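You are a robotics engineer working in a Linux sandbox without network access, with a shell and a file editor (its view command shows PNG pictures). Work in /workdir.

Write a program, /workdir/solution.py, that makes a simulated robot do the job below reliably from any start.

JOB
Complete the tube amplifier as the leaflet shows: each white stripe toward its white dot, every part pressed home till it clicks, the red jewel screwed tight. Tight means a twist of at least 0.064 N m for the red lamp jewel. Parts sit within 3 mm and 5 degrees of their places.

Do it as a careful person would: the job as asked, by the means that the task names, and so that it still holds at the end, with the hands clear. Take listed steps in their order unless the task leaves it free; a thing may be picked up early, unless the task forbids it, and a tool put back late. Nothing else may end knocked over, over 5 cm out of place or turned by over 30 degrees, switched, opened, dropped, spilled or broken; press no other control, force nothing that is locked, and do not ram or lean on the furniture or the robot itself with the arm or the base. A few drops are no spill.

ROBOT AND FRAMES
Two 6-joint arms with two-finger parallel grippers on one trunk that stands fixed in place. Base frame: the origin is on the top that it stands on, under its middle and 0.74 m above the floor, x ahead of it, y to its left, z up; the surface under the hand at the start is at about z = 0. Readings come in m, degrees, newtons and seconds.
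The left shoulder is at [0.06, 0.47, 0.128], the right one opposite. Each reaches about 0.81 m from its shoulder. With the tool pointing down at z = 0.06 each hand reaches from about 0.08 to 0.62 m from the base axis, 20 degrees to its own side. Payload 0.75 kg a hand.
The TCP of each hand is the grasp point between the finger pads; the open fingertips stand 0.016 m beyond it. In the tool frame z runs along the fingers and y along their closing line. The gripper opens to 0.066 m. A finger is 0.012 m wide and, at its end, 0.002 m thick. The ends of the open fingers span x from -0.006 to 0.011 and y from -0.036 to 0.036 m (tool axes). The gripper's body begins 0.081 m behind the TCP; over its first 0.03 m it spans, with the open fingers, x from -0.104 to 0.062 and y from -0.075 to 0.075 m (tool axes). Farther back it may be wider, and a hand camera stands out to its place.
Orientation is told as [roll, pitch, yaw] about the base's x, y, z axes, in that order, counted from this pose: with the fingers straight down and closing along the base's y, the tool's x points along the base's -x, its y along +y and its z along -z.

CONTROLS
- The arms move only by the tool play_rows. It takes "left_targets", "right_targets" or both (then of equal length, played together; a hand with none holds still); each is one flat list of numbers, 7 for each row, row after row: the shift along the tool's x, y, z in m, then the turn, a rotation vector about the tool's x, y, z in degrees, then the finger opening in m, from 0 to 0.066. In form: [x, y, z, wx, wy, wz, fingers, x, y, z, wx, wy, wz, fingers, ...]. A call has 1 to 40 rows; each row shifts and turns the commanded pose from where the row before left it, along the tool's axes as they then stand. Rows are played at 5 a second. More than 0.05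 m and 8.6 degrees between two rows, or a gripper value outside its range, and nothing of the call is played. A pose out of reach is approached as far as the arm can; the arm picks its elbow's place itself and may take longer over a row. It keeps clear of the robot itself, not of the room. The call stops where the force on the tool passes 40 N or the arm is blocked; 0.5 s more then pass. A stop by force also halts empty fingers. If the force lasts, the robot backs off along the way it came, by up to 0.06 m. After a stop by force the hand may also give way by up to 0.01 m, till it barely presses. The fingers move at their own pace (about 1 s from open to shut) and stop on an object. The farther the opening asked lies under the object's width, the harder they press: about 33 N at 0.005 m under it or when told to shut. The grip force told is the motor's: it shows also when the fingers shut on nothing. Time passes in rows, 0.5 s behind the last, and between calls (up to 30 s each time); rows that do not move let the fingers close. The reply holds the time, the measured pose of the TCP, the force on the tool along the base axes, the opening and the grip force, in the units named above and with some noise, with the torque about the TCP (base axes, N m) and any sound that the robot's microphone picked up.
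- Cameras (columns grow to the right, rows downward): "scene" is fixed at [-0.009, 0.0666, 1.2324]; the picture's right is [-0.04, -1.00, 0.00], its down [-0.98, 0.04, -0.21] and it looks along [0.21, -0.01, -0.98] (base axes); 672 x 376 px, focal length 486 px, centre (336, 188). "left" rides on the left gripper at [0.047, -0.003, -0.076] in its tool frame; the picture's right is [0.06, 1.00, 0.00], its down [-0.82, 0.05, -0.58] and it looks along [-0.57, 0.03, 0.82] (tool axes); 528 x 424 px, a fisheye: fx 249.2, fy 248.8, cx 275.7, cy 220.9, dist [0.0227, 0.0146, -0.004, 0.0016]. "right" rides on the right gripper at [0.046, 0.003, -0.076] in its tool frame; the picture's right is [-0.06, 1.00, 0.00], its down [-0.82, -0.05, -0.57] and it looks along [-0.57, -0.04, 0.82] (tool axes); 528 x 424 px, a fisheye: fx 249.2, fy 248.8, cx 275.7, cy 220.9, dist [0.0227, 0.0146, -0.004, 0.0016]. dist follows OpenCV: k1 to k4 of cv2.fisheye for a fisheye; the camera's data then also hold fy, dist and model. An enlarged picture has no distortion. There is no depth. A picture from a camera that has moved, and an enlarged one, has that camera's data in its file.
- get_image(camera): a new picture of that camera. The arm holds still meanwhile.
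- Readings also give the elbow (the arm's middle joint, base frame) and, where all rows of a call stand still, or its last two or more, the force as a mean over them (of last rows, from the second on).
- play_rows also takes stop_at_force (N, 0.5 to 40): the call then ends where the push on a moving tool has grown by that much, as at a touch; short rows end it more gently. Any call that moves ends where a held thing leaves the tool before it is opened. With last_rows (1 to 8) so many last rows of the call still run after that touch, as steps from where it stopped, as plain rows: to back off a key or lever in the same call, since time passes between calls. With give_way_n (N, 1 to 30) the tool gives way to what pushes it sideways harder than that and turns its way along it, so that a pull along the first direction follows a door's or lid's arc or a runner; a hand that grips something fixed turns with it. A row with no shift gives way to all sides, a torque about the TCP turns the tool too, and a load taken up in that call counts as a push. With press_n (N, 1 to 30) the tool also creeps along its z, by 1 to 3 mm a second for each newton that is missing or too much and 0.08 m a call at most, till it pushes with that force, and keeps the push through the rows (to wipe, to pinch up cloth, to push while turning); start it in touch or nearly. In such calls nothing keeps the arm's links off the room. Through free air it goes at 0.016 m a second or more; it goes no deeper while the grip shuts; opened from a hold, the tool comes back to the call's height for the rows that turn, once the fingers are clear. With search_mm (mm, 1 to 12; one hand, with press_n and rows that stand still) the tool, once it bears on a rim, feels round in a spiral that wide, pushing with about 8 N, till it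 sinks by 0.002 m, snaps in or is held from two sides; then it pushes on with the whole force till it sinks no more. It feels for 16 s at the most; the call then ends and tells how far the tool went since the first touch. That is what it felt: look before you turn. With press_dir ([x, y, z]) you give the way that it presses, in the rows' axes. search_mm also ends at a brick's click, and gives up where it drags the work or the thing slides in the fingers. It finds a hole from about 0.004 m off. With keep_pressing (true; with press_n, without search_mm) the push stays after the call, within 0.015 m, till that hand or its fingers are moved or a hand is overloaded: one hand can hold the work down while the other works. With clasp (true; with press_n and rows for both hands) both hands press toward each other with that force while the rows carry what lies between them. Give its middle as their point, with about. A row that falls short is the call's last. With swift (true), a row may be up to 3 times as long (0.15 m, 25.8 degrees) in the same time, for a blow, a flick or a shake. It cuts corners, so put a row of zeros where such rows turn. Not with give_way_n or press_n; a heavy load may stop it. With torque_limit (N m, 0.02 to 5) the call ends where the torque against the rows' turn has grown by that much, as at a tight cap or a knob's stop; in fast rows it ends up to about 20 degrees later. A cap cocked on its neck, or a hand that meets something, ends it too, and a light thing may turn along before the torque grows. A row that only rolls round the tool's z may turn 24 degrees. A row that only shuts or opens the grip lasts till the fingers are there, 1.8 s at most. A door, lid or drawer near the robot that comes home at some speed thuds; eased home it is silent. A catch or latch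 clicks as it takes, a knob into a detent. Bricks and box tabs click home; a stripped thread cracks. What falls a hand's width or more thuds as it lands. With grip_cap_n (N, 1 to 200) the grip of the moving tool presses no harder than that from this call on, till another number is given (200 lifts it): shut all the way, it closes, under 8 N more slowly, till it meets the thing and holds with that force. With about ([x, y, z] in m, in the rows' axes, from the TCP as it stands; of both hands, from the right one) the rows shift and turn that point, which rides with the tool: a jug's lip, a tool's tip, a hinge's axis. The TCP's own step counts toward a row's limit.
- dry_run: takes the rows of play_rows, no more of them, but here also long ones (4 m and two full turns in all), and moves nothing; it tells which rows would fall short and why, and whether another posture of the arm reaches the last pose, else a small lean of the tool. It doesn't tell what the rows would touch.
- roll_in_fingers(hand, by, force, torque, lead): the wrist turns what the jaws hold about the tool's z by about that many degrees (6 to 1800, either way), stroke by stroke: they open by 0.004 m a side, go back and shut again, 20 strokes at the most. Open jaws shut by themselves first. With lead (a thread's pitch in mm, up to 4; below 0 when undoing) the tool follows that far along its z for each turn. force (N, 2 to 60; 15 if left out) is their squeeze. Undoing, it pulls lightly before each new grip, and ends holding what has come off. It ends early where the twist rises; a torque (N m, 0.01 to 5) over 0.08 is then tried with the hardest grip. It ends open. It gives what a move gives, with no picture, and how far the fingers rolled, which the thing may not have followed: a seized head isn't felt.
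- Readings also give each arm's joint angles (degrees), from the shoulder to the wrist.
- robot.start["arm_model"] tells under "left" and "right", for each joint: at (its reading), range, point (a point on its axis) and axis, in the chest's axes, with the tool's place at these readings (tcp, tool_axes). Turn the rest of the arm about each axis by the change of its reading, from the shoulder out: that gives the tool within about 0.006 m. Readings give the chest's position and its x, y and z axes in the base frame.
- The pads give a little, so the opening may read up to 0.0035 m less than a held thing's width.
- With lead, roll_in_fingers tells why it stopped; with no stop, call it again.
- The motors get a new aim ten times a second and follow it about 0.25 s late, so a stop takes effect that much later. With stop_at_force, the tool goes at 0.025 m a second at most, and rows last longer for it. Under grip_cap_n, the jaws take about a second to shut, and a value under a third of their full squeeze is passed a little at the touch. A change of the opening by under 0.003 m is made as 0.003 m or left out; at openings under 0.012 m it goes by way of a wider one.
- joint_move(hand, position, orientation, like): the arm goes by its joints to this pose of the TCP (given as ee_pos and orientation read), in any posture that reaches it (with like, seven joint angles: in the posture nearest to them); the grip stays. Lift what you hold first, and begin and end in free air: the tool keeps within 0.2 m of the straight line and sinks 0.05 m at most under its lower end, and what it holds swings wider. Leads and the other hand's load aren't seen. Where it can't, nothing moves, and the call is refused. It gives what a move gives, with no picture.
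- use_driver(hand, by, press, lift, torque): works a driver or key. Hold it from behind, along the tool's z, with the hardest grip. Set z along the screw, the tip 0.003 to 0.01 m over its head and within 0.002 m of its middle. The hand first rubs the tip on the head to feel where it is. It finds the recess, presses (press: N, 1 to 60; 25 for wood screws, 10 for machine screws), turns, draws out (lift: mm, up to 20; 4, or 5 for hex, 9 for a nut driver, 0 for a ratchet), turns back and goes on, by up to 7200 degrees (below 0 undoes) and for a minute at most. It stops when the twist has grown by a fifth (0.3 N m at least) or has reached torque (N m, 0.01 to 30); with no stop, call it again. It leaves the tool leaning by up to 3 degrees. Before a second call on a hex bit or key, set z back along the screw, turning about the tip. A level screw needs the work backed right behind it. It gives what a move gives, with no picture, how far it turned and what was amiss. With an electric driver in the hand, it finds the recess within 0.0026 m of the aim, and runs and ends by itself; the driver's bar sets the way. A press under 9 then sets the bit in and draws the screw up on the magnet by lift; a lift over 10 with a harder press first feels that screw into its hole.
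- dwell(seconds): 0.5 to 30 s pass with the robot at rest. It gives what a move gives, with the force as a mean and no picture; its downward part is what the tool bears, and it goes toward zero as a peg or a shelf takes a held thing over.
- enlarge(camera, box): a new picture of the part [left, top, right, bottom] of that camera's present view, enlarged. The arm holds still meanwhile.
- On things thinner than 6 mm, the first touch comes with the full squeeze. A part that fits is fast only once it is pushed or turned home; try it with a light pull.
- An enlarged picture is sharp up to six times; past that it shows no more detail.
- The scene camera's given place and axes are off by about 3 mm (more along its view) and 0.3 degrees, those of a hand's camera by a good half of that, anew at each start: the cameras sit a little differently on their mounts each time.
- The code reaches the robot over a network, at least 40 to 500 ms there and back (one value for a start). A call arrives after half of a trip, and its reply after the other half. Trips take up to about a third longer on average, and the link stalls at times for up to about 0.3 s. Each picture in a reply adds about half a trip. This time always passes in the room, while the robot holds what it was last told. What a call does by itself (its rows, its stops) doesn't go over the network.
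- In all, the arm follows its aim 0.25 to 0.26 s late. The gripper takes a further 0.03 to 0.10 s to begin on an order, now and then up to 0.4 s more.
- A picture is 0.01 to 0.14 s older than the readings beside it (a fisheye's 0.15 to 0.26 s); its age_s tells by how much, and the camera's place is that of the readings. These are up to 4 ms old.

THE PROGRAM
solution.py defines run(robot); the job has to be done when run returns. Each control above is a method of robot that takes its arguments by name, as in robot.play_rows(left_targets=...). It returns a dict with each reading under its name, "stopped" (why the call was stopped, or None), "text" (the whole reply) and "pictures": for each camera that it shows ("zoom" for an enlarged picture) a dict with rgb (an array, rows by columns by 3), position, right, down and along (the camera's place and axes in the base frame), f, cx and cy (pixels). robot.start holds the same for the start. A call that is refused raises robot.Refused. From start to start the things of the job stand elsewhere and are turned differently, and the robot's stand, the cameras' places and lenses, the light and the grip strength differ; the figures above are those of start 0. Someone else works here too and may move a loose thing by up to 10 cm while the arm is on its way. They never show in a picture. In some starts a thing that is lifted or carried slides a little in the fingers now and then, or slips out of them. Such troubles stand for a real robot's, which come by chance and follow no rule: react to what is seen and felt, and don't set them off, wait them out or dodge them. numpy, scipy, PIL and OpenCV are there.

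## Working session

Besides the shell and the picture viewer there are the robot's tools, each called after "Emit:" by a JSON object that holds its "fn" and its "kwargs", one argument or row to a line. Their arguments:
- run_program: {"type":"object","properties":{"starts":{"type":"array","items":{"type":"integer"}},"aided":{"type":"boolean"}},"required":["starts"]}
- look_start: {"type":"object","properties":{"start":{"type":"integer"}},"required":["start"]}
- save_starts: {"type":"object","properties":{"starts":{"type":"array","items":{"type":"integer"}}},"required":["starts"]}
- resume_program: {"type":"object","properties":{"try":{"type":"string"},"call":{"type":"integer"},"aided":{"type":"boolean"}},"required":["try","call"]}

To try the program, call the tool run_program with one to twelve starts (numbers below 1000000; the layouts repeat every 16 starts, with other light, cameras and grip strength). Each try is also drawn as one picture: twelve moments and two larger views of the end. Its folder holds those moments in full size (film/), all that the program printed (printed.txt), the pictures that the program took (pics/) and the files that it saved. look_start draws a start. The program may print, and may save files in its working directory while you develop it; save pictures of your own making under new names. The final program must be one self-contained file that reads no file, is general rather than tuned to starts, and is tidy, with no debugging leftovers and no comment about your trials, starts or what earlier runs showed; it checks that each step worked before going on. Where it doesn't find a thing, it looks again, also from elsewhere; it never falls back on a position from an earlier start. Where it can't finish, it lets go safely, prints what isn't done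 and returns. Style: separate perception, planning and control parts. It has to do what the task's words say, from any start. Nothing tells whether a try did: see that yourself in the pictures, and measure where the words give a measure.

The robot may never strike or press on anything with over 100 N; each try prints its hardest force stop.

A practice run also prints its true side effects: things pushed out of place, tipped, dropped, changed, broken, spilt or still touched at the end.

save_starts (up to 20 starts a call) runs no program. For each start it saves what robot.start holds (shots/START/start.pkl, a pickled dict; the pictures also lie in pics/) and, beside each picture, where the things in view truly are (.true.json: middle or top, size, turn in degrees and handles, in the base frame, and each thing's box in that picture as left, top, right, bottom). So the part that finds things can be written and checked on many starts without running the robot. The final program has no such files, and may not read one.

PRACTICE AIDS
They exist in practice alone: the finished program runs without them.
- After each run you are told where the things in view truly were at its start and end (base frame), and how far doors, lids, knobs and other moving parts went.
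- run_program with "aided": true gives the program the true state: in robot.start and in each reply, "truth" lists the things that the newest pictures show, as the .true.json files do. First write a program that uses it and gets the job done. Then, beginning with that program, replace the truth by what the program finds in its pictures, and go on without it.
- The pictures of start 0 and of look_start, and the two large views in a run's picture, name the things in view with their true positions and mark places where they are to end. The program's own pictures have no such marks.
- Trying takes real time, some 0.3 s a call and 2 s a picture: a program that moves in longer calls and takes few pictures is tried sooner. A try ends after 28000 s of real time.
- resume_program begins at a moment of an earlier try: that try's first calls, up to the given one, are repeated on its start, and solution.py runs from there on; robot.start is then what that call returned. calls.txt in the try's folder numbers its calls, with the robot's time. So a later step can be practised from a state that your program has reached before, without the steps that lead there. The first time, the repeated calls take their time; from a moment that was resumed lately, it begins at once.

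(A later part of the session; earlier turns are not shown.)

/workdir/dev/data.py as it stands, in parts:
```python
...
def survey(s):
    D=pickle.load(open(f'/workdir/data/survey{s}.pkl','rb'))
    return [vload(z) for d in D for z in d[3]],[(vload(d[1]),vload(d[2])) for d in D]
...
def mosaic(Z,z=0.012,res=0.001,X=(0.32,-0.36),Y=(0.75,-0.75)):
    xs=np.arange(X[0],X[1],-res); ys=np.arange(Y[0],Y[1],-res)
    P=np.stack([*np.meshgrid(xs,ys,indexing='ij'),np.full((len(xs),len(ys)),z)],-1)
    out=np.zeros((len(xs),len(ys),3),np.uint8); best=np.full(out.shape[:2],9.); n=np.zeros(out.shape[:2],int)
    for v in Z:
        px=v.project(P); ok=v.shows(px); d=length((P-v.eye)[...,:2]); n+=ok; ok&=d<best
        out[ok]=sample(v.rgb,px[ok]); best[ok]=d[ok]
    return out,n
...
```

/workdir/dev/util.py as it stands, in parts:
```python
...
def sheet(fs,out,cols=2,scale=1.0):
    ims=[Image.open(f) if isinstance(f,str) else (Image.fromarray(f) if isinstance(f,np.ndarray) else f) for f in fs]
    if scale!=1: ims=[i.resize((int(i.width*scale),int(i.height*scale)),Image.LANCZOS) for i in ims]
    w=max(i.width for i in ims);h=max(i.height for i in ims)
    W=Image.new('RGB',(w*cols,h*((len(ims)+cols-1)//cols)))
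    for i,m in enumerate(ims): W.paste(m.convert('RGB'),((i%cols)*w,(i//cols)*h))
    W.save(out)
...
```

```bash
cd /workdir; cat src/s3_kinematics.py src/s4_view.py
```

```text
# ======================================================================================
# The arms: kinematics and calibration
# ======================================================================================

SIDES = {"left": -1.0, "right": 1.0}
UPPER_ARM = np.array([0.06, 0.0, 0.3])
FOREARM, HAND_LENGTH = 0.3, 0.2
JOINT_LOW = np.array([-120.0, -100, 22, -170, 12, -173])
JOINT_HIGH = np.array([150.0, 69, 176, 170, 124, 173])
WIDE_OPEN = 0.066


class Kinematics:
    """One arm's nominal kinematics in the robot's base frame, and its errors.

    The errors are fitted to camera poses that were measured against the chassis. They are:
    six joint offsets, three joint compliances, the shift and the lean of the arm's foot in
    the chassis frame, and the shift and the turn of the camera on its mount.
    """

    SPREAD = np.r_[20.0, [2.5] * 5, 0.05, 0.15, 0.3, 0.3, 0.3, 0.003, [rad(0.4)] * 2,
                   [0.002] * 3, [rad(0.2)] * 3]

    def __init__(self, name, shoulder, mount, chassis_guess):
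        self.side, self.shoulder, self.mount = SIDES[name], np.asarray(shoulder, float), mount
        self.prior = np.zeros(len(self.SPREAD))
        self.prior[9:11] = -np.asarray(chassis_guess)
        self.sightings = []
        self._set_errors(self.prior.copy())

    def _set_errors(self, errors):
        self.errors = errors
        lean = rot([errors[12], errors[13], 0])
        self.foot = frame(lean, self.shoulder - lean @ self.shoulder + errors[9:12])
        self.mount_error = frame(rot(errors[17:20]), errors[14:17])

    def chain(self, joints):
        """The elbow's and the wrist's place and the tool's pose, by the nominal model."""
        q, s = np.moveaxis(rad(joints), -1, 0), self.side
        turn = rot_z(s * q[0]) @ rot_y(q[1])
        elbow = self.shoulder + turn @ UPPER_ARM
        turn = turn @ rot_y(q[2])
        wrist = elbow + FOREARM * turn[..., 2]
        turn = turn @ rot_z(s * q[3]) @ rot_y(q[4]) @ rot_z(s * q[5])
        return elbow, wrist, frame(turn, wrist + HAND_LENGTH * turn[..., 2])

    def forward(self, joints):
        return self.chain(joints)[2]

    def backward(self, pose):
        """Joint angles for a nominal tool pose, elbow up. Out of reach, the arm is stretched."""
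        x, y, z = np.moveaxis(place(pose) - HAND_LENGTH * pointing(pose) - self.shoulder, -1, 0)
        heading, out = np.arctan2(y, x), np.hypot(x, y)
        upper, crank = length(UPPER_ARM), np.arctan2(UPPER_ARM[0], UPPER_ARM[2])
        cosine = np.clip((out ** 2 + z ** 2 - upper ** 2 - FOREARM ** 2) / (2 * upper * FOREARM), -1, 1)
        bend = np.arccos(cosine)
        rise = np.arctan2(out, z) - np.arctan2(FOREARM * np.sin(bend), upper + FOREARM * cosine)
        rest = np.swapaxes(rot_z(heading) @ rot_y(rise + bend), -1, -2) @ axes(pose)
        return np.degrees(np.stack([self.side * heading, rise - crank, bend + crank,
                                    self.side * np.arctan2(rest[..., 1, 2], rest[..., 0, 2]),
                                    np.arccos(np.clip(rest[..., 2, 2], -1, 1)),
                                    self.side * np.arctan2(rest[..., 2, 1], -rest[..., 2, 0])], -1))

    @staticmethod
    def gravity_torques(joints):
        """What the arm's own weight puts on each joint, in N m."""
        _, lift, elbow, roll, pitch, _ = np.moveaxis(rad(joints), -1, 0)
        fore, hand = lift + elbow, 0.71
        on_pitch = hand * (np.sin(fore) * np.cos(roll) * np.cos(pitch) + np.cos(fore) * np.sin(pitch))
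        on_roll = -hand * np.sin(fore) * np.sin(roll) * np.sin(pitch)
        on_elbow = 5.6 * np.sin(fore) + hand * (np.sin(fore) * np.cos(pitch)
                                                + np.cos(fore) * np.cos(roll) * np.sin(pitch))
        on_lift = on_elbow + 29.4 * (UPPER_ARM[0] * np.cos(lift) + UPPER_ARM[2] * np.sin(lift))
        return np.stack([0 * lift, on_lift, on_elbow, on_roll, on_pitch, 0 * lift], -1)

    def joint_errors(self, joints):
        give = np.zeros(6)
        give[[1, 2, 4]] = self.errors[6:9]
        return self.errors[:6] + give * self.gravity_torques(joints)

    def true_chain(self, joints):
        """Like chain, but where the links truly are in the chassis frame."""
        elbow, wrist, tool = self.chain(joints + self.joint_errors(joints))
        return transform(self.foot, elbow), transform(self.foot, wrist), self.foot @ tool

    def true_pose(self, joints):
        return self.true_chain(joints)[2]

    def correction(self, joints):
        """What turns a pose that was read at these joint angles into the true one."""
        return self.true_pose(joints) @ inverse(self.forward(joints))

    def joints_for(self, pose):
        """The joint readings at which the tool truly has this pose."""
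        true = self.backward(inverse(self.foot) @ pose)
        return true - self.joint_errors(true - self.errors[:6])

    def room(self, joints):
        """How many degrees the nearest joint is from a limit or a singular posture."""
        worst = np.inf
        for angles in (joints, joints + self.errors[:6]):
            worst = np.minimum(worst, np.minimum(angles - JOINT_LOW, JOINT_HIGH - angles).min(-1))
        return worst

    def camera_pose(self, joints, read_pose):
        return self.correction(joints) @ read_pose @ self.mount_error

    def camera_in_tool(self):
        return self.mount @ self.mount_error

    def learn(self, joints, read_pose, seen_pose, weights):
        """Add one measured camera pose and fit the errors anew. Returns its misfit."""
        self.sightings.append((joints, read_pose, seen_pose, weights))

        def misfits(errors):
            self._set_errors(errors)
            gaps = []
            for q, read, seen, weight in self.sightings:
                gap = self.camera_pose(q, read) @ inverse(seen)
                gaps.append(weight @ np.r_[rot_vector(gap[:3, :3]), transform(gap, DECK_MIDDLE) - DECK_MIDDLE])
            return np.concatenate(gaps + [(errors - self.prior) / self.SPREAD])

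        fit = least_squares(misfits, self.errors, x_scale=self.SPREAD, max_nfev=12, ftol=1e-4)
        return np.linalg.norm(misfits(fit.x)[:-len(self.SPREAD)][-6:])


# ======================================================================================
# Perception: pictures
# ======================================================================================

EDGE_NOISE = 0.6


def sample(image, pixels):
    """The image's values at an array of sub-pixel places."""
    flat = pixels.reshape(-1, 2).astype(np.float32)
    width = min(len(flat), 4096)
    grid = np.concatenate([flat, np.zeros((-len(flat) % width, 2), np.float32)]).reshape(-1, width, 2)
    values = cv2.remap(image, grid, None, cv2.INTER_LINEAR, borderMode=cv2.BORDER_REPLICATE)
    return values.reshape(-1, *image.shape[2:])[:len(flat)].reshape(*pixels.shape[:-1], *image.shape[2:])


def picture_pose(picture):
    u, _, vt = np.linalg.svd(np.stack([picture["right"], picture["down"], picture["along"]], 1))
    return frame(u @ vt, picture["position"])


class View:
    """A picture with its lens and the camera's pose in the chassis frame."""

    def __init__(self, picture, pose):
        self.rgb = np.ascontiguousarray(picture["rgb"])
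        self.focal = np.array([picture["f"], picture.get("fy", picture["f"])], float)
        self.centre = np.array([picture["cx"], picture["cy"]]) - 0.5
        self.fisheye = picture["dist"] if picture.get("model") == "fisheye" else None
        self.pose, self.read_pose = pose, picture_pose(picture)
        self.size = np.array(self.rgb.shape[1::-1])
        self.blinds = list(CHASSIS)

    @property
    def eye(self):
        return self.pose[:3, 3]

    def gray(self):
        return cv2.cvtColor(self.rgb, cv2.COLOR_RGB2GRAY).astype(np.float32)

    @cached_property
    def edges(self):
        """Sharp edges as bytes: strength times cosine and sine of twice their direction."""
        tone = np.sqrt(self.rgb.astype(np.float32) + 8)
        tone = cv2.GaussianBlur(tone, (0, 0), 0.8) - cv2.GaussianBlur(tone, (0, 0), 4)
        dx, dy = cv2.Sobel(tone, -1, 1, 0), cv2.Sobel(tone, -1, 0, 1)
        xx, yy, xy = (cv2.transform(product, np.ones((1, 3))) for product in (dx * dx, dy * dy, dx * dy))
        scale = 2.5 * cv2.GaussianBlur(xx + yy, (0, 0), 2.5) + EDGE_NOISE
        return (np.clip(np.dstack([yy - xx, -2 * xy]) / scale[..., None], -1, 1) * 127 + 128).astype(np.uint8)

    def edge_strength(self, pixels, directions):
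        """How well an edge with the given direction in the picture shows, from -1 to 1."""
        (x, y), found = np.moveaxis(unit(directions), -1, 0), (sample(self.edges, pixels) - 128.0) / 127
        return found[..., 0] * (x * x - y * y) + found[..., 1] * 2 * x * y

    def _bent(self, angle):
        k, square = self.fisheye, angle * angle
        return 1 + square * (k[0] + square * (k[1] + square * (k[2] + square * k[3])))

    def project(self, points, pose=None):
        pose = self.pose if pose is None else pose
        local = (np.asarray(points) - pose[:3, 3]) @ pose[:3, :3]
        if self.fisheye is None:
            return local[..., :2] / np.maximum(local[..., 2:], 1e-4) * self.focal + self.centre
        out = np.hypot(local[..., :1], local[..., 1:2]) + 1e-12
        angle = np.arctan2(out, local[..., 2:])
        return local[..., :2] * (angle * self._bent(angle) / out) * self.focal + self.centre

    def rays(self, pixels):
        flat = (np.asarray(pixels, float) - self.centre) / self.focal
        if self.fisheye is None:
            local = np.concatenate([flat, np.ones_like(flat[..., :1])], -1)
        else:
            angle = out = np.linalg.norm(flat, axis=-1, keepdims=True) + 1e-12
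            for _ in range(8):
                angle = out / self._bent(angle)
            local = np.concatenate([flat * np.sin(angle) / out, np.cos(angle)], -1)
        return unit(local @ self.pose[:3, :3].T)

    def on_level(self, pixels, height):
        rays = self.rays(pixels)
        return self.eye + rays * (height - self.eye[2]) / np.minimum(rays[..., 2:], -1e-3)

    def shows(self, pixels, margin=3):
        return np.all((pixels > margin) & (pixels < self.size - 1 - margin), -1)

    def edge_normals(self, points, tangents, outward):
        """Where edge points fall in the picture, and the edges' outward normals there."""
        pixels = self.project(points)
        along = self.project(points + 1e-4 * tangents) - pixels
        normals = unit(np.stack([along[:, 1], -along[:, 0]], 1))
        facing = np.sum(normals * (self.project(points + 1e-4 * outward) - pixels), 1, keepdims=True)
        return pixels, normals * np.where(facing < 0, -1, 1)


def peak_offsets(strength, offsets, reach):
    """For each row of strengths: the refined offset and the height of its best peak."""
    best = np.clip(np.argmax(strength * np.exp(-0.5 * (offsets / reach) ** 2), 1), 2, len(offsets) - 3)
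    rows = np.arange(len(best))
    before, top, after = (strength[rows, best + k] for k in (-2, 0, 2))
    shift = 0.5 * (before - after) / np.minimum(before - 2 * top + after, -1e-3)
    return offsets[best] + np.clip(shift, -1, 1) * (offsets[2] - offsets[0]), top


# ======================================================================================
# Perception: the chassis
# ======================================================================================

def chassis_marks():
    """Edge points on the chassis with normals that point from bright to dark."""
    rings = [((*p, OCTAL_TOP), 0.0155, 24, 1) for p in OCTAL_SOCKETS]
    rings += [((*p, NOVAL_TOP), 0.011, 20, 1) for p in NOVAL_SOCKETS]
    rings += [((*p, NOVAL_TOP), 0.0065, 14, -1) for p in NOVAL_SOCKETS]
    rings += [((*p, DECK), 0.002, 8, 1) for p in WHITE_DOTS]
    drawn = [(*circle(centre, radius, count), sign) for centre, radius, count, sign in rings]
    return np.concatenate([p for p, _, _ in drawn]), np.concatenate([n * sign for _, n, sign in drawn])


MARKS, MARK_NORMALS = chassis_marks()
MARK_TANGENTS = np.cross(MARK_NORMALS, UP)


def search_chassis(view, reach, turns):
    """Camera poses at which the chassis marks match the picture roughly, the best first."""
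    blurred = cv2.GaussianBlur(np.log(view.gray() + 10), (0, 0), 2.0)
    slope = np.stack([cv2.Sobel(blurred, -1, 1, 0), cv2.Sobel(blurred, -1, 0, 1)], -1)
    slope /= np.linalg.norm(slope, axis=-1, keepdims=True) + 0.15
    xs, ys = (np.arange(-r, r + 1e-6, 0.004) for r in reach)
    shifts = np.stack([*np.meshgrid(xs, ys), np.zeros((len(ys), len(xs)))], -1).reshape(-1, 3)
    found = []
    for turn in turns:
        pose = nudged(view.pose, np.r_[0, 0, turn, 0, 0, 0], view.eye)
        scores = []
        for chunk in np.array_split(shifts, len(shifts) // 1500 + 1):
            points = MARKS[::3] + chunk[:, None]
            pixels = view.project(points, pose)
            normals = unit(view.project(points + 1e-4 * MARK_NORMALS[::3], pose) - pixels)
            scores.append(np.sum(-np.sum(sample(slope, pixels) * normals, -1) * view.shows(pixels), 1))
        scores = np.concatenate(scores)
        for _ in range(2):
            best = np.argmax(scores)
            found.append((scores[best], shifted(pose, -shifts[best])))
            scores[np.linalg.norm(shifts - shifts[best], axis=1) < 0.02] = -np.inf
    return [pose for _, pose in sorted(found, key=lambda item: -item[0])]


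def fit_chassis(view, pose, reaches=(6, 4, 2.5, 1.5)):
    """Refine a camera pose on the marks. Returns it, its weights and the count of marks met."""
    gray, seen = view.gray(), View.__new__(View)
    seen.__dict__.update(view.__dict__, pose=pose)
    spread = np.r_[[0.05] * 3, [0.01] * 3]
    for reach in reaches:
        pixels, normals = seen.edge_normals(MARKS, MARK_TANGENTS, MARK_NORMALS)
        offsets = np.arange(-reach - 1, reach + 1.01, 0.5)
        profile = sample(gray, pixels[:, None] + normals[:, None] * offsets[:, None])
        gaps, strength = peak_offsets(profile[:, :-4] - profile[:, 4:], offsets[2:-2], reach)
        usable = seen.shows(pixels) & (strength > 12)
        slopes = np.stack([np.sum((seen.project(MARKS, nudged(seen.pose, 1e-5 * e, DECK_MIDDLE)) - pixels)
                                  * normals, 1) * 1e5 for e in np.eye(6)], 1)
        step = np.zeros(6)
        for scale in (reach, reach / 2, reach / 4, reach / 4):
            weight = usable / (1 + ((slopes @ step - gaps) / scale) ** 2)
            information = slopes.T @ (slopes * weight[:, None]) + np.diag(spread ** -2.0)
            step = np.linalg.solve(information, slopes.T @ (weight * gaps))
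        seen.pose = nudged(seen.pose, step, DECK_MIDDLE)
    met = int(np.sum(usable & (np.abs(slopes @ step - gaps) < 0.4)))
    floor = np.diag(np.r_[[rad(0.04)] * 3, [0.00012] * 3] ** 2)
    weights = np.linalg.cholesky(np.linalg.inv(0.25 * np.linalg.inv(information) + floor)).T
    return seen.pose, weights, met
```

```bash
cd /workdir; cat src/s5_parts.py src/s5b_search.py src/s7_arm.py
```

```text
# ======================================================================================
# Perception: the pose of one part
# ======================================================================================

def spread_along(line, spacing):
    """Evenly spaced points on a line of (height, radius) pairs, with its direction there."""
    points, directions = [], []
    for a, b in zip(line, line[1:]):
        count = max(1, round(length(b - a) / spacing))
        points.append(a + (b - a) * (np.arange(count)[:, None] + 0.5) / count)
        directions.append(np.tile(unit(b - a), (count, 1)))
    return np.concatenate(points), np.concatenate(directions)


@cache
def edge_samples(kind, spacing):
    outline = [np.concatenate(x) for x in zip(*(spread_along(o, spacing) for o in kind.outlines))]
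    rims = [circle(UP * z, r, round(2 * np.pi * r / spacing / 1.3)) for z, r in kind.rims]
    points, normals = (np.concatenate(x) for x in zip(*rims))
    return *outline, points, np.cross(UP, normals)


def part_edges(kind, pose, eye, spacing=2 * MM):
    """Points on the part's edges that show from the eye, with the edges' directions."""
    outline, slope, rim_points, rim_directions = edge_samples(kind, spacing)
    eye = transform(inverse(pose), eye)
    (z, r), (dz, dr) = outline.T, slope.T
    cosine = (r + dr / dz * (eye[2] - z)) / (np.hypot(eye[0], eye[1]) + 1e-9)
    grazed = np.abs(cosine) < 0.97
    z, r, dz, dr, swing = z[grazed], r[grazed], dz[grazed], dr[grazed], np.arccos(cosine[grazed])
    points, directions = [rim_points], [rim_directions]
    for side in (1, -1):
        out = level_directions(np.arctan2(eye[1], eye[0]) + side * swing)
        points.append(out * r[:, None] + UP * z[:, None])
        directions.append(unit(np.cross(out * dz[:, None] - UP * dr[:, None], points[-1] - eye)))
    points, directions = np.concatenate(points), np.concatenate(directions)
    shown = ~hidden(kind.opaque, points, eye, -0.05 * MM)
    shown &= np.abs(dot(directions, unit(points - eye))) < 0.9
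    return transform(pose, points[shown]), directions[shown] @ axes(pose).T


def edge_profiles(kind, pose, views, offsets):
    """For the part's edge points in all views: their place, their normal, the picture's edge
    strength at offsets along that normal, and the size of a pixel there."""
    found = []
    for view in views:
        points, directions = part_edges(kind, pose, view.eye)
        pixels = view.project(points)
        shown = view.shows(pixels) & ~hidden(view.blinds, points, view.eye, 0.5 * MM)
        points, directions, pixels = points[shown], directions[shown], pixels[shown]
        normals = unit(np.cross(directions, points - view.eye))
        across = (view.project(points + 1e-4 * normals) - pixels) * 1e4
        along = view.project(points + 1e-4 * directions) - pixels
        if len(points):
            strength = view.edge_strength(pixels[:, None] + across[:, None] * offsets[:, None], along[:, None])
            found.append((points, normals, strength, 1 / length(across)))
    return [np.concatenate(x) for x in zip(*found)] if found else None


def fit_part(kind, pose, views, reach=4 * MM, doubt=None):
    """Move a part's pose till its edges lie on those of the pictures. The roll is kept.

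    `doubt` is the covariance of the given pose: turn about the part's middle, then shift.
    """
    hold = np.linalg.inv(np.diag([0.3] * 3 + [0.01] * 3) ** 2 if doubt is None else doubt)
    moved = np.zeros(6)
    for width in np.geomspace(reach / 2, 0.25 * MM, 5):
        offsets = np.linspace(-2.5, 2.5, 41) * max(width, 0.5 * MM)
        profiles = edge_profiles(kind, pose, views, offsets)
        if profiles is None:
            break
        points, normals, strength, pixel = profiles
        middle, axis = transform(pose, kind.middle), pointing(pose)
        slopes = np.c_[np.cross(points - middle, normals), normals]
        slopes[:, :3] -= np.outer(slopes[:, :3] @ axis, axis)
        strength, step = np.maximum(strength, 0) ** 2, np.zeros(6)
        spread = np.hypot(width, pixel)
        for _ in range(6):
            near = np.exp(-0.5 * ((offsets - (slopes @ step)[:, None]) / spread[:, None]) ** 2)
            votes = strength * near
            total = votes.sum(1)
            weight = total / (total + 0.02 * near.sum(1) + 1e-9) / (4 * spread) ** 2
            gaps = votes @ offsets / (total + 1e-9)
            step = np.linalg.solve(slopes.T @ (slopes * weight[:, None]) + hold,
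                                   slopes.T @ (weight * gaps) - hold @ moved)
        step[:3] -= axis * (step[:3] @ axis)
        pose, moved = nudged(pose, step, middle), moved + step
    return pose


def edge_score(kind, pose, views):
    """The share of the part's edges that the pictures bear out."""
    profiles = edge_profiles(kind, pose, views, np.linspace(-0.6, 0.6, 9) * MM)
    return 0.0 if profiles is None else profiles[2].max(1).sum() / (len(profiles[2]) + 20)


# ======================================================================================
# Perception: finding the loose parts
# ======================================================================================

CELL, LAYER = 2 * MM, 4 * MM


class EdgeMap:
    """The edges of several views laid on level layers over the ground; where the views agree,
    they add up."""

    BASE = 0.02

    def __init__(self, views, low, high):
        self.low, self.shape = np.asarray(low), tuple(np.ceil((high - np.asarray(low)) / CELL).astype(int))
        self.places = self._places(self.low, self.shape)
        self.ground = np.where(ground_height(self.places) > 0, BOARD_TOP, 0)
        self.sheets, self.layers = [self._lay_flat(view) for view in views], {}

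    def _places(self, low, shape):
        cells = grid(np.arange(shape[0]), np.arange(shape[1]), [0]).reshape(*shape, 3)
        return cells * CELL + [*low, self.BASE]

    def _lay_flat(self, view):
        corners = view.on_level(grid((0, view.size[0]), (0, view.size[1])), self.BASE)[:, :2]
        corners = np.clip(corners, view.eye[:2] - view.eye[2], view.eye[:2] + view.eye[2])
        low = corners.min(0)
        places = self._places(low, (np.ptp(corners, axis=0) / CELL).astype(int) + 2)
        pixels = view.project(places)
        pixel_size = length(view.on_level(view.size / 2 + [[1, 0], [0, 1]], self.BASE)
                            - view.on_level(view.size / 2, self.BASE)).mean()
        soft = cv2.GaussianBlur(view.edges.astype(np.float32) - 128, (0, 0), 1.1 * MM / pixel_size)
        edge = sample(soft, pixels) @ [1, 1j] / 127
        along = np.sqrt(edge)
        (xu, xv), (yu, yv) = (np.moveaxis(np.gradient(pixels, axis=k), -1, 0) for k in (0, 1))
        flat = (yv * along.real - yu * along.imag) + 1j * (xu * along.imag - xv * along.real)
        flat = flat ** 2 * np.abs(edge) / (np.abs(flat) ** 2 + 1e-12)
        shown = ~hidden(view.blinds, places.reshape(-1, 3), view.eye).reshape(places.shape[:2])
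        weight = (shown & view.shows(pixels)) * unit(view.eye - places)[..., 2] ** 4
        return view.eye, low, np.dstack([flat.real * weight, flat.imag * weight, weight]).astype(np.float32)

    def _level(self, height):
        total = np.zeros((*self.shape, 3), np.float32)
        for eye, low, sheet in self.sheets:
            scale = (eye[2] - height) / (eye[2] - self.BASE)
            first = (eye[:2] + (low - eye[:2]) * scale - self.low) / CELL
            a = np.clip(first, 0, self.shape).astype(int)
            b = np.clip(first + np.multiply(sheet.shape[:2], scale), 0, self.shape).astype(int)
            if np.all(b > a):
                move = np.array([[scale, 0, first[1] - a[1]], [0, scale, first[0] - a[0]]])
                total[a[0]:b[0], a[1]:b[1]] += cv2.warpAffine(sheet, move, tuple((b - a)[::-1].tolist()))
        return total[..., :2] / (total[..., 2:] + 0.3)

    def layer(self, index, border):
        if index not in self.layers:
            both = np.where(self.ground[..., None] > 0, self._level(index * LAYER + BOARD_TOP),
                            self._level(index * LAYER))
            self.layers[index] = [np.pad(both[..., k], border) for k in (0, 1)]
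        return self.layers[index]

    def match(self, kind, pose, border=32):
        """How well the part's edges fit at every cell, for a pose given over the origin."""
        points, directions = part_edges(kind, pose, np.array([0.01, 0.0, 1.0]), 4 * MM)
        twice = 2 * np.arctan2(directions[:, 1], directions[:, 0])
        total = np.zeros(self.shape, np.float32)
        for (i, j), height, angle in zip(np.round(points[:, :2] / CELL).astype(int) + border, points[:, 2], twice):
            for image, share in zip(self.layer(round(height / LAYER), border), (np.cos(angle), np.sin(angle))):
                cv2.scaleAdd(image[i:i + self.shape[0], j:j + self.shape[1]], share / len(points), total, total)
        return total

    def guesses(self, kind, poses, count):
        """The poses at which the part fits best, the best first."""
        best, which = np.full(self.shape, -1, np.float32), np.zeros(self.shape, int)
        for index, pose in enumerate(poses):
            fit = self.match(kind, pose)
            which[fit > best] = index
            best = np.maximum(best, fit)
        peaks = np.argwhere((best == cv2.dilate(best, np.ones((7, 7)))) & (best > 0.02))
        peaks = peaks[np.argsort(-best[tuple(peaks.T)])[:count]]
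        return [(best[i, j], shifted(poses[which[i, j]], [*self.places[i, j, :2], self.ground[i, j]])) for i, j in peaks]


def resting_poses(kind):
    """The ways a part can rest over the origin, in groups that look alike."""
    headings = np.linspace(0, 2 * np.pi, 48 if kind.height > 0.03 else 16, endpoint=False)
    lying = axes_from(level_directions(headings), UP)
    return [frame(lying, UP * kind.radius - lying @ kind.middle), [np.eye(4), frame(TOOL_DOWN, UP * kind.height)]]


# ======================================================================================
# Control: one arm
# ======================================================================================

SAG_PER_NM = np.array([0, 0.105, 0.1, 0.7, 0.5, 0])
FRICTION_LAG = np.array([0.27, 0.65, 0.45, 0.25, 0.3, 0.35])
CHASSIS_GUESS = (0.35, 0.03)


class Arm:
    """Moves one arm to true poses in spite of its sag, friction and joint errors."""

    def __init__(self, robot, name):
        self.robot, self.name, self.reading = robot, name, robot.start
        shoulder = np.add(robot.start["arm_model"][name]["point"][1], robot.start["chest position"])
        mount = inverse(self.read_pose()) @ picture_pose(robot.start["pictures"][name])
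        self.kin = Kinematics(name, shoulder, mount, CHASSIS_GUESS)
        self.command = self.kin.forward(self.joints() - self.sag(self.joints()))
        self.opening = WIDE_OPEN
        self.lens = View(robot.start["pictures"][name], np.eye(4))

    def value(self, key):
        return self.reading[f"{self.name}_{key}"]

    def read_pose(self):
        turn = Rotation.from_euler("xyz", self.value("orientation"), degrees=True).as_matrix()
        return frame(turn @ TOOL_DOWN, self.value("ee_pos"))

    def joints(self):
        return np.delete(self.value("joint angles"), 2)

    def pose(self):
        return self.kin.correction(self.joints()) @ self.read_pose()

    def sag(self, joints):
        return SAG_PER_NM * self.kin.gravity_torques(joints)

    def play(self, commands, **options):
        """Play commanded poses as rows. Returns why the robot stopped, or None."""
        for first in range(0, len(commands), 40):
            rows = []
            for command in commands[first:first + 40]:
                step = inverse(self.command) @ command
                rows += [*step[:3, 3], *np.degrees(rot_vector(step[:3, :3])), self.opening]
                self.command = command
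            self.reading = self.robot.play_rows(**{self.name + "_targets": [float(v) for v in rows]}, **options)
            if self.reading["stopped"]:
                self.command = self.kin.forward(self.joints() - self.sag(self.joints()))
                return self.reading["stopped"]
        return None

    def commands_through(self, waypoints, step=0.045):
        """Commanded poses that lead through commanded joint angles, linear in the joints."""
        here, commands = self.kin.backward(self.command), []
        for goal in waypoints:
            count = 1
            while True:
                poses = [self.kin.forward(here + (goal - here) * i / count) for i in range(count + 1)]
                gaps = np.array([pose_gap(a, b) for a, b in zip(poses, poses[1:])])
                excess = max(gaps[:, 0].max() / step, gaps[:, 1].max() / rad(8.3),
                             np.abs(goal - here).max() / count / 20)
                if excess <= 1:
                    break
                count = max(count + 1, int(count * excess))
            commands += poses[1:]
            here = goal
        return commands

    def follow(self, waypoints, step=0.045, **options):
        """Go through joint readings, leading each joint by its sag and friction."""
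        aims, before = [], self.joints()
        for joints in waypoints:
            aims.append(joints - self.sag(joints) + FRICTION_LAG * np.clip((joints - before) / 0.2, -1, 1))
            before = joints
        return self.play(self.commands_through(aims, step), **options)

    def anchor(self):
        """Make the commanded pose known exactly again."""
        joints = self.joints() - self.sag(self.joints())
        command = self.kin.forward(joints)
        angles = Rotation.from_matrix(command[:3, :3] @ TOOL_DOWN).as_euler("xyz", degrees=True)
        self.reading = self.robot.joint_move(hand=self.name, position=command[:3, 3].tolist(),
                                             orientation=angles.tolist(), like=np.insert(joints, 2, 0).tolist())
        self.command = command

    def picture(self, box=None):
        if box is None:
            picture = self.robot.get_image(camera=self.name)["pictures"][self.name]
        else:
            picture = self.robot.enlarge(camera=self.name, box=[int(v) for v in box])["pictures"]["zoom"]
        return View(picture, self.kin.camera_pose(self.joints(), picture_pose(picture)))

    def close_up(self, points, margin=4):
        """An enlarged picture that takes in the given points."""
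        pixels = self.lens.project(points, self.pose() @ self.kin.camera_in_tool())
        half = np.clip(np.ptp(pixels, axis=0).max() / 2 + margin, 40, 150)
        middle = np.clip((pixels.min(0) + pixels.max(0)) / 2, half, self.lens.size - half)
        return self.picture([*(middle - half), *(middle + half)])
```

```bash
cd /workdir; cat dev/devtools.py dev/data.py dev/util.py dev/build.py dev/e6.py dev/e7.py dev/t6.py
```

```text
import pickle, time, os, sys
np.set_printoptions(precision=4, suppress=True, linewidth=200)
def dump(name, obj):
    pickle.dump(obj, open(name + '.pkl', 'wb'))
def vstate(v):
    return {k:x for k,x in v.__dict__.items() if k not in ("edges","blinds")}
def vload(d):
    v = View.__new__(View); v.blinds=list(CHASSIS); v.__dict__.update(d); return v
def start_no(): return int(os.getcwd().split('start')[-1].split('_')[0])
PARK=np.array([0,-19,91,0,109,0.])
def okq(q,m=0): return np.all(q>JOINT_LOW+m) and np.all(q<JOINT_HIGH-m)
def dgoto(arm,T,still=True):
    q=arm.kin.joints_for(T); assert okq(q,0),(q,T)
    r=arm.follow([q])
    if r: print('STOPPED',r)
    if still: arm.play([arm.command])
def dline(arm,T,step=0.02,**kw):
    qs=[arm.kin.joints_for(P) for P in straight_line(arm.pose(),T,step)]
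    r=arm.follow(qs,**kw)
    if r: print('STOPPED',r)
def dcal(arm):
    s=arm.kin.side
    dgoto(arm,frame(TOOL_DOWN,[-0.08,-s*0.16,0.27]))
    v=arm.picture()
    p,w,m=max([fit_chassis(v,p) for p in search_chassis(v,(0.1,0.22),rad(np.arange(-16,17,4)))[:6]],key=lambda f:f[2]); arm.kin.learn(arm.joints(),v.read_pose,p,w)
    for yaw,tilt,lean,dist,ty in ((0,-15,0,.24,.08),(50,-10,0,.22,.1),(100,-25,10,.24,.03),(-40,-10,25,.24,.1),(40,-35,-25,.26,.08),(0,15,0,.22,.12),(90,-55,0,.27,.0)):
        R=rot_z(rad(s*yaw))@rot_y(rad(tilt))@rot_x(rad(s*lean))@TOOL_DOWN
        T=frame(R,np.array([-0.03,-s*ty,DECK])-R@[-0.3,0,0.95]*dist-R@[0.047,0,-0.076])
        try: dgoto(arm,T)
        except AssertionError as e: continue
        v=arm.picture()
        p,w,m=max([fit_chassis(v,p) for p in [v.pose]+search_chassis(v,(0.016,0.016),rad([-3,0,3]))[:2]],key=lambda f:f[2]); arm.kin.learn(arm.joints(),v.read_pose,p,w)
    arm.follow([PARK])
def dsetup(robot,park=True):
    arms={n:Arm(robot,n) for n in SIDES}; f=f'/workdir/dev/kin/{start_no()}.pkl'
    for a in arms.values():
        a.opening=min(WIDE_OPEN,a.value('finger_gap')) if a.value('finger_force')<3 else 0.0
        if park: a.anchor(); a.follow([PARK])
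    if os.path.exists(f):
        for n,(e,sg,m) in pickle.load(open(f,'rb')).items(): arms[n].kin.sightings=sg; arms[n].kin.mount=m; arms[n].kin._set_errors(e)
    else:
        for a in arms.values(): dcal(a)
        pickle.dump({n:(a.kin.errors,a.kin.sightings,a.kin.mount) for n,a in arms.items()},open(f,'wb'))
    return arms
def dtruth(robot,r=None):
    t=(r or robot.start)['truth']; C=np.array([x for x in robot.start['truth'] if 'chassis' in x['name']][0]['centre'])*[1,1,0]
    return [(x['name'],np.array(x['centre'])-C,x['yaw'],x['tilt']) for x in t]
def dlook(arm,pt,dist,prefer,minz=0.12):
    best=None
    for yaw in range(-180,180,20):
      for tilt in range(-60,31,10):
        for lean in range(-40,41,20):
            R=rot_z(rad(yaw))@rot_y(rad(tilt))@rot_x(rad(lean))@TOOL_DOWN; d=R@unit(np.array([-0.45,0,0.89]))
            T=frame(R,pt-d*dist-R@[0.047,0,-0.076]); q=arm.kin.joints_for(T)
            if not okq(q) or T[2,3]<minz: continue
            c=np.degrees(np.arccos(np.clip(d@unit(np.array(prefer,float)),-1,1)))+0.05*np.abs(q-arm.joints()).max()
            if best is None or c<best[0]: best=(c,T)
    dgoto(arm,best[1])
def cube(p,r): return np.asarray(p)+r*np.r_[np.eye(3),-np.eye(3)]
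def centred(v,p,half,n=396,xhint=None,ticks=0.01):
    A=axes_from(p-v.eye,v.pose[:3,0] if xhint is None else xhint); g=(np.arange(n)+.5)/n*2*half-half
    im=sample(v.rgb,v.project(p+g[None,:,None]*A[:,0]+g[:,None,None]*A[:,1])).copy()
    for t in np.arange(-int(half/ticks),int(half/ticks)+1)*ticks:
        k=int((t+half)/2/half*n)
        if 0<=k<n: im[:6 if abs(t)>1e-9 else 12,k]=(255,255,0); im[k,:6 if abs(t)>1e-9 else 12]=(255,255,0)
    return im
def show(tag,a,r=None):
    r=r or a.reading
    extra=[l for l in r['text'].split('\n') if not l.startswith(('left_','right_','chest','t:','left joints','right joints'))]
    print(tag,'t',r['t'],'p',a.pose()[:3,3]*1000,'F',a.value('force'),'Tq',a.value('ft_torque'),'gap',a.value('finger_gap'),a.value('finger_force'),r['stopped'],extra)
import sys,json,glob; sys.path.insert(0,'/workdir/dev')
from lib import *
from util import *
def survey(s):
    D=pickle.load(open(f'/workdir/data/survey{s}.pkl','rb'))
    return [vload(z) for d in D for z in d[3]],[(vload(d[1]),vload(d[2])) for d in D]
def truth(s):
    T={}
    for f in glob.glob(f'/workdir/shots/{s%16}/pics/*.true.json'):
        for x in json.load(open(f))['things']: T[(x['name'],tuple(x['centre']))]=x
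    C=np.array([x for x in T.values() if 'chassis' in x['name']][0]['centre'])*[1,1,0]
    return [(x['name'],np.array(x['centre'])-C,x['yaw'],x['tilt']) for x in T.values() if 'chassis' not in x['name']],C
def mosaic(Z,z=0.012,res=0.001,X=(0.32,-0.36),Y=(0.75,-0.75)):
    xs=np.arange(X[0],X[1],-res); ys=np.arange(Y[0],Y[1],-res)
    P=np.stack([*np.meshgrid(xs,ys,indexing='ij'),np.full((len(xs),len(ys)),z)],-1)
    out=np.zeros((len(xs),len(ys),3),np.uint8); best=np.full(out.shape[:2],9.); n=np.zeros(out.shape[:2],int)
    for v in Z:
        px=v.project(P); ok=v.shows(px); d=length((P-v.eye)[...,:2]); n+=ok; ok&=d<best
        out[ok]=sample(v.rgb,px[ok]); best[ok]=d[ok]
    return out,n
KN={'small tube':SMALL_TUBE,'blue capacitor':CAPACITOR,'black power tube':POWER_TUBE,'brown rectifier tube':RECTIFIER,'tube shield':SHIELD,'pointer knob':KNOB,'jewel':JEWEL}
def posed(k,c,axis): R=axes_from(axis,UP if abs(axis[2])<.9 else X_AXIS); return frame(R,c-R@k.middle)
def overlay(v,k,pose,half=None,n=396,pts=None):
    c=transform(pose,k.middle); half=half or max(k.height,2*k.radius)*0.6
    A=axes_from(c-v.eye,v.pose[:3,0]); im=centred(v,c,half,n)
    P=part_edges(k,pose,v.eye)[0] if pts is None else pts; P=P[~hidden(v.blinds,P,v.eye,.0005)]
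    l=(P-v.eye)@A; uv=(l[:,:2]/l[:,2:]*length(c-v.eye)+half)/2/half*n-.5
    for u in uv: cv2.circle(im,(int(u[0]*16),int(u[1]*16)),10,(0,255,0),-1,cv2.LINE_AA,4)
    return im
from PIL import Image
import numpy as np, json, glob, os
def sheet(fs,out,cols=2,scale=1.0):
    ims=[Image.open(f) if isinstance(f,str) else (Image.fromarray(f) if isinstance(f,np.ndarray) else f) for f in fs]
    if scale!=1: ims=[i.resize((int(i.width*scale),int(i.height*scale)),Image.LANCZOS) for i in ims]
    w=max(i.width for i in ims);h=max(i.height for i in ims)
    W=Image.new('RGB',(w*cols,h*((len(ims)+cols-1)//cols)))
    for i,m in enumerate(ims): W.paste(m.convert('RGB'),((i%cols)*w,(i//cols)*h))
    W.save(out)
def loadpic(f):
    p=json.load(open(f[:-4]+'.json')); p={k:(np.array(v) if isinstance(v,list) else v) for k,v in p.items()}
    p['rgb']=np.array(Image.open(f).convert('RGB')); return p
def last(pat=''):
    return sorted(glob.glob('/workdir/runs/*'+pat))[-1]
import glob,sys,os
src=''.join(open(f).read() for f in sorted(glob.glob('/workdir/src/s*.py')))
if len(sys.argv)>1 and sys.argv[1]!='final':
    src+='\n\n'+open('/workdir/dev/devtools.py').read()+'\n\n'+open(sys.argv[1]).read()
open('/workdir/solution.py','w').write(src.rstrip()+'\n')
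open('/workdir/dev/lib.py','w').write(''.join(open(f).read() for f in sorted(glob.glob('/workdir/src/s*.py')))+'\n\n'+open('/workdir/dev/devtools.py').read())
compile(src,'solution.py','exec')
def stations(arm):
    out=[]
    for radius,tilt,flip,headings in ((0.18,0,0,(-50,25,95)),(0.31,0,0,(88,55,15,-25)),(0.41,3,0,(-5,22,50,76)),(0.54,20,1,(68,47,26))):
        for h in headings:
            H=rot_z(arm.kin.side*rad(h)); R=H@rot_y(-rad(tilt))@rot_z(arm.kin.side*rad(168*flip))@TOOL_DOWN
            eye=transform(arm.kin.foot,arm.kin.shoulder)*[1,1,0]+H@[radius,0,0.35]
            out.append(frame(R,eye-R@place(arm.kin.mount)))
    return out
def run(robot):
    arms=dsetup(robot); V=[]
    for a in arms.values():
        for T in stations(a):
            q=a.kin.joints_for(T)
            if a.kin.room(q)<0: print('skip',a.name,q); continue
            a.follow([q]); a.play([a.command])
            A=a.picture(); Z=[a.picture([106,0,276,170]),a.picture([276,0,446,170])]
            a.play([a.command@frame(np.eye(3),[0,0.035,0])]*2)
            V.append((a.name,vstate(A),vstate(a.picture()),[vstate(z) for z in Z]))
        a.follow([PARK])
    dump('survey',V)
def dlook2(arm,pt,dist,prefer,minz):
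    g=grid(rad(np.arange(-180,180,15)),rad(np.arange(0,100,8)),rad(np.arange(-180,180,20)))
    R=rot_z(g[:,0])@rot_y(g[:,1])@rot_z(g[:,2])@TOOL_DOWN; d=R@unit(np.array([-0.33,0,0.94]))
    T=frame(R,pt-d*dist-R@[0.047,0,-0.076]); q=arm.kin.joints_for(T)
    P=transform(T,np.r_[grid((-.125,.062),(-.075,.075),(-.16,-.08)),[[0,-.04,.016],[0,.04,.016]]])
    ok=(arm.kin.room(q)>0)&(P[...,2].min(1)>minz)&(P[...,0].max(1)<(0.2 if arm.name=='right' else .4))&(P[...,0].min(1)>-0.28)
    c=np.degrees(angle_between(d,np.array(prefer,float)))+0.03*np.abs(q-arm.joints()).max(1)+1e3*~ok
    b=np.argmin(c)
    if c[b]>500: return False
    mid=(q[b]+arm.joints())/2; mid[1]-=15; arm.follow([mid,q[b]]); arm.play([arm.command]); return True
def run(robot):
    arms=dsetup(robot); V=[]
    J=[('left','blue capacitor',[-0.116,0.216,0.025],.04,.12),('left','black power tube',[0.062,0.314,0.024],.052,.12),('left','brown rectifier tube',[0.17,0.162,0.017],.058,.15),('left','small tube',[-0.15,-0.003,0.019],.034,.1),
       ('left','capsock',[0.07,-0.011,0.065],.02,.14),('left','oct',[-0.004,0.077,0.065],.02,.12),('left','nov',[-0.069,0.095,0.06],.02,.1),('left','shaft',[-0.066,-0.013,0.065],.02,.1),('left','jewel',[0.2,-0.085,0.01],.025,.16),
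       ('right','small tube',[-0.139,-0.473,0.01],.034,.1),('right','tube shield',[-0.192,-0.261,0.013],.036,.1),('right','tube shield',[-0.047,-0.315,0.04],.036,.1),('right','pointer knob',[0.037,-0.265,0.019],.02,.1),('right','post',[-0.071,-0.157,0.065],.02,.1),('right','shaft3',[-0.066,-0.105,0.065],.02,.1)]
    for i,(an,n,p,h,mz) in enumerate(J):
        a=arms[an]; p=np.array(p); vs=[]
        if i and J[i-1][0]!=an: arms[J[i-1][0]].follow([PARK])
        for d in ([0,0,-1],[1,0,-.7],[0,1,-.7],[-1,0,-.7],[0,-1,-.7],[1,.6,-.3]):
            if dlook2(a,p,0.2 if n!='jewel' else .26,d,mz): vs.append(vstate(a.close_up(cube(p,h))))
        V.append((n,p,vs))
    dump('views',V)
from data import *
for s in map(int,sys.argv[1:]):
    Z,_=survey(s); T,C=truth(s); t=time.time()
    E=EdgeMap(Z,(-0.345,-0.68),np.array([0.3,0.68])); t1=time.time()
    line=''
    for k in KIT:
        G=[E.guesses(k,p,60) for p in resting_poses(k)]
        line+='\n  '+k.name+': '
        for n,c,yaw,tilt in T:
            if KN[n] is not k: continue
            g=G[0] if tilt>45 else G[1]
            r=[(i,sc) for i,(sc,p) in enumerate(g) if length((transform(p,k.middle)-c)[:2])<0.009]
            line+=('L' if tilt>45 else 'U')+('%d(%.2f) '%r[0] if r else 'MISS ')
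    print(s,'%.1f %.1f'%(t1-t,time.time()-t1),line)
    m=np.hypot(*E.layer(3,32)); Image.fromarray(np.clip(m*600,0,255).astype(np.uint8)[::-1,::-1]).resize((m.shape[1]*2,m.shape[0]*2)).save('/workdir/pics/a.png')
```

View /workdir/start0/pics/000_scene.png

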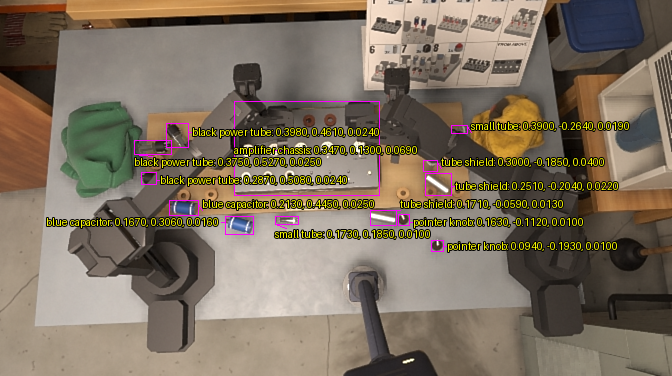

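```bash
cd /workdir/dev; python3 build.py /workdir/dev/e7.py; cat > m1.py <<'E'
from data import *
ims=[]
for s in map(int,sys.argv[1:]):
    Z,_=survey(s); im,n=mosaic(Z); ims.append(im)
sheet(ims,'/workdir/pics/a.png',cols=1)
E
python3 m1.py 4 7
```

```text
(no output)
```

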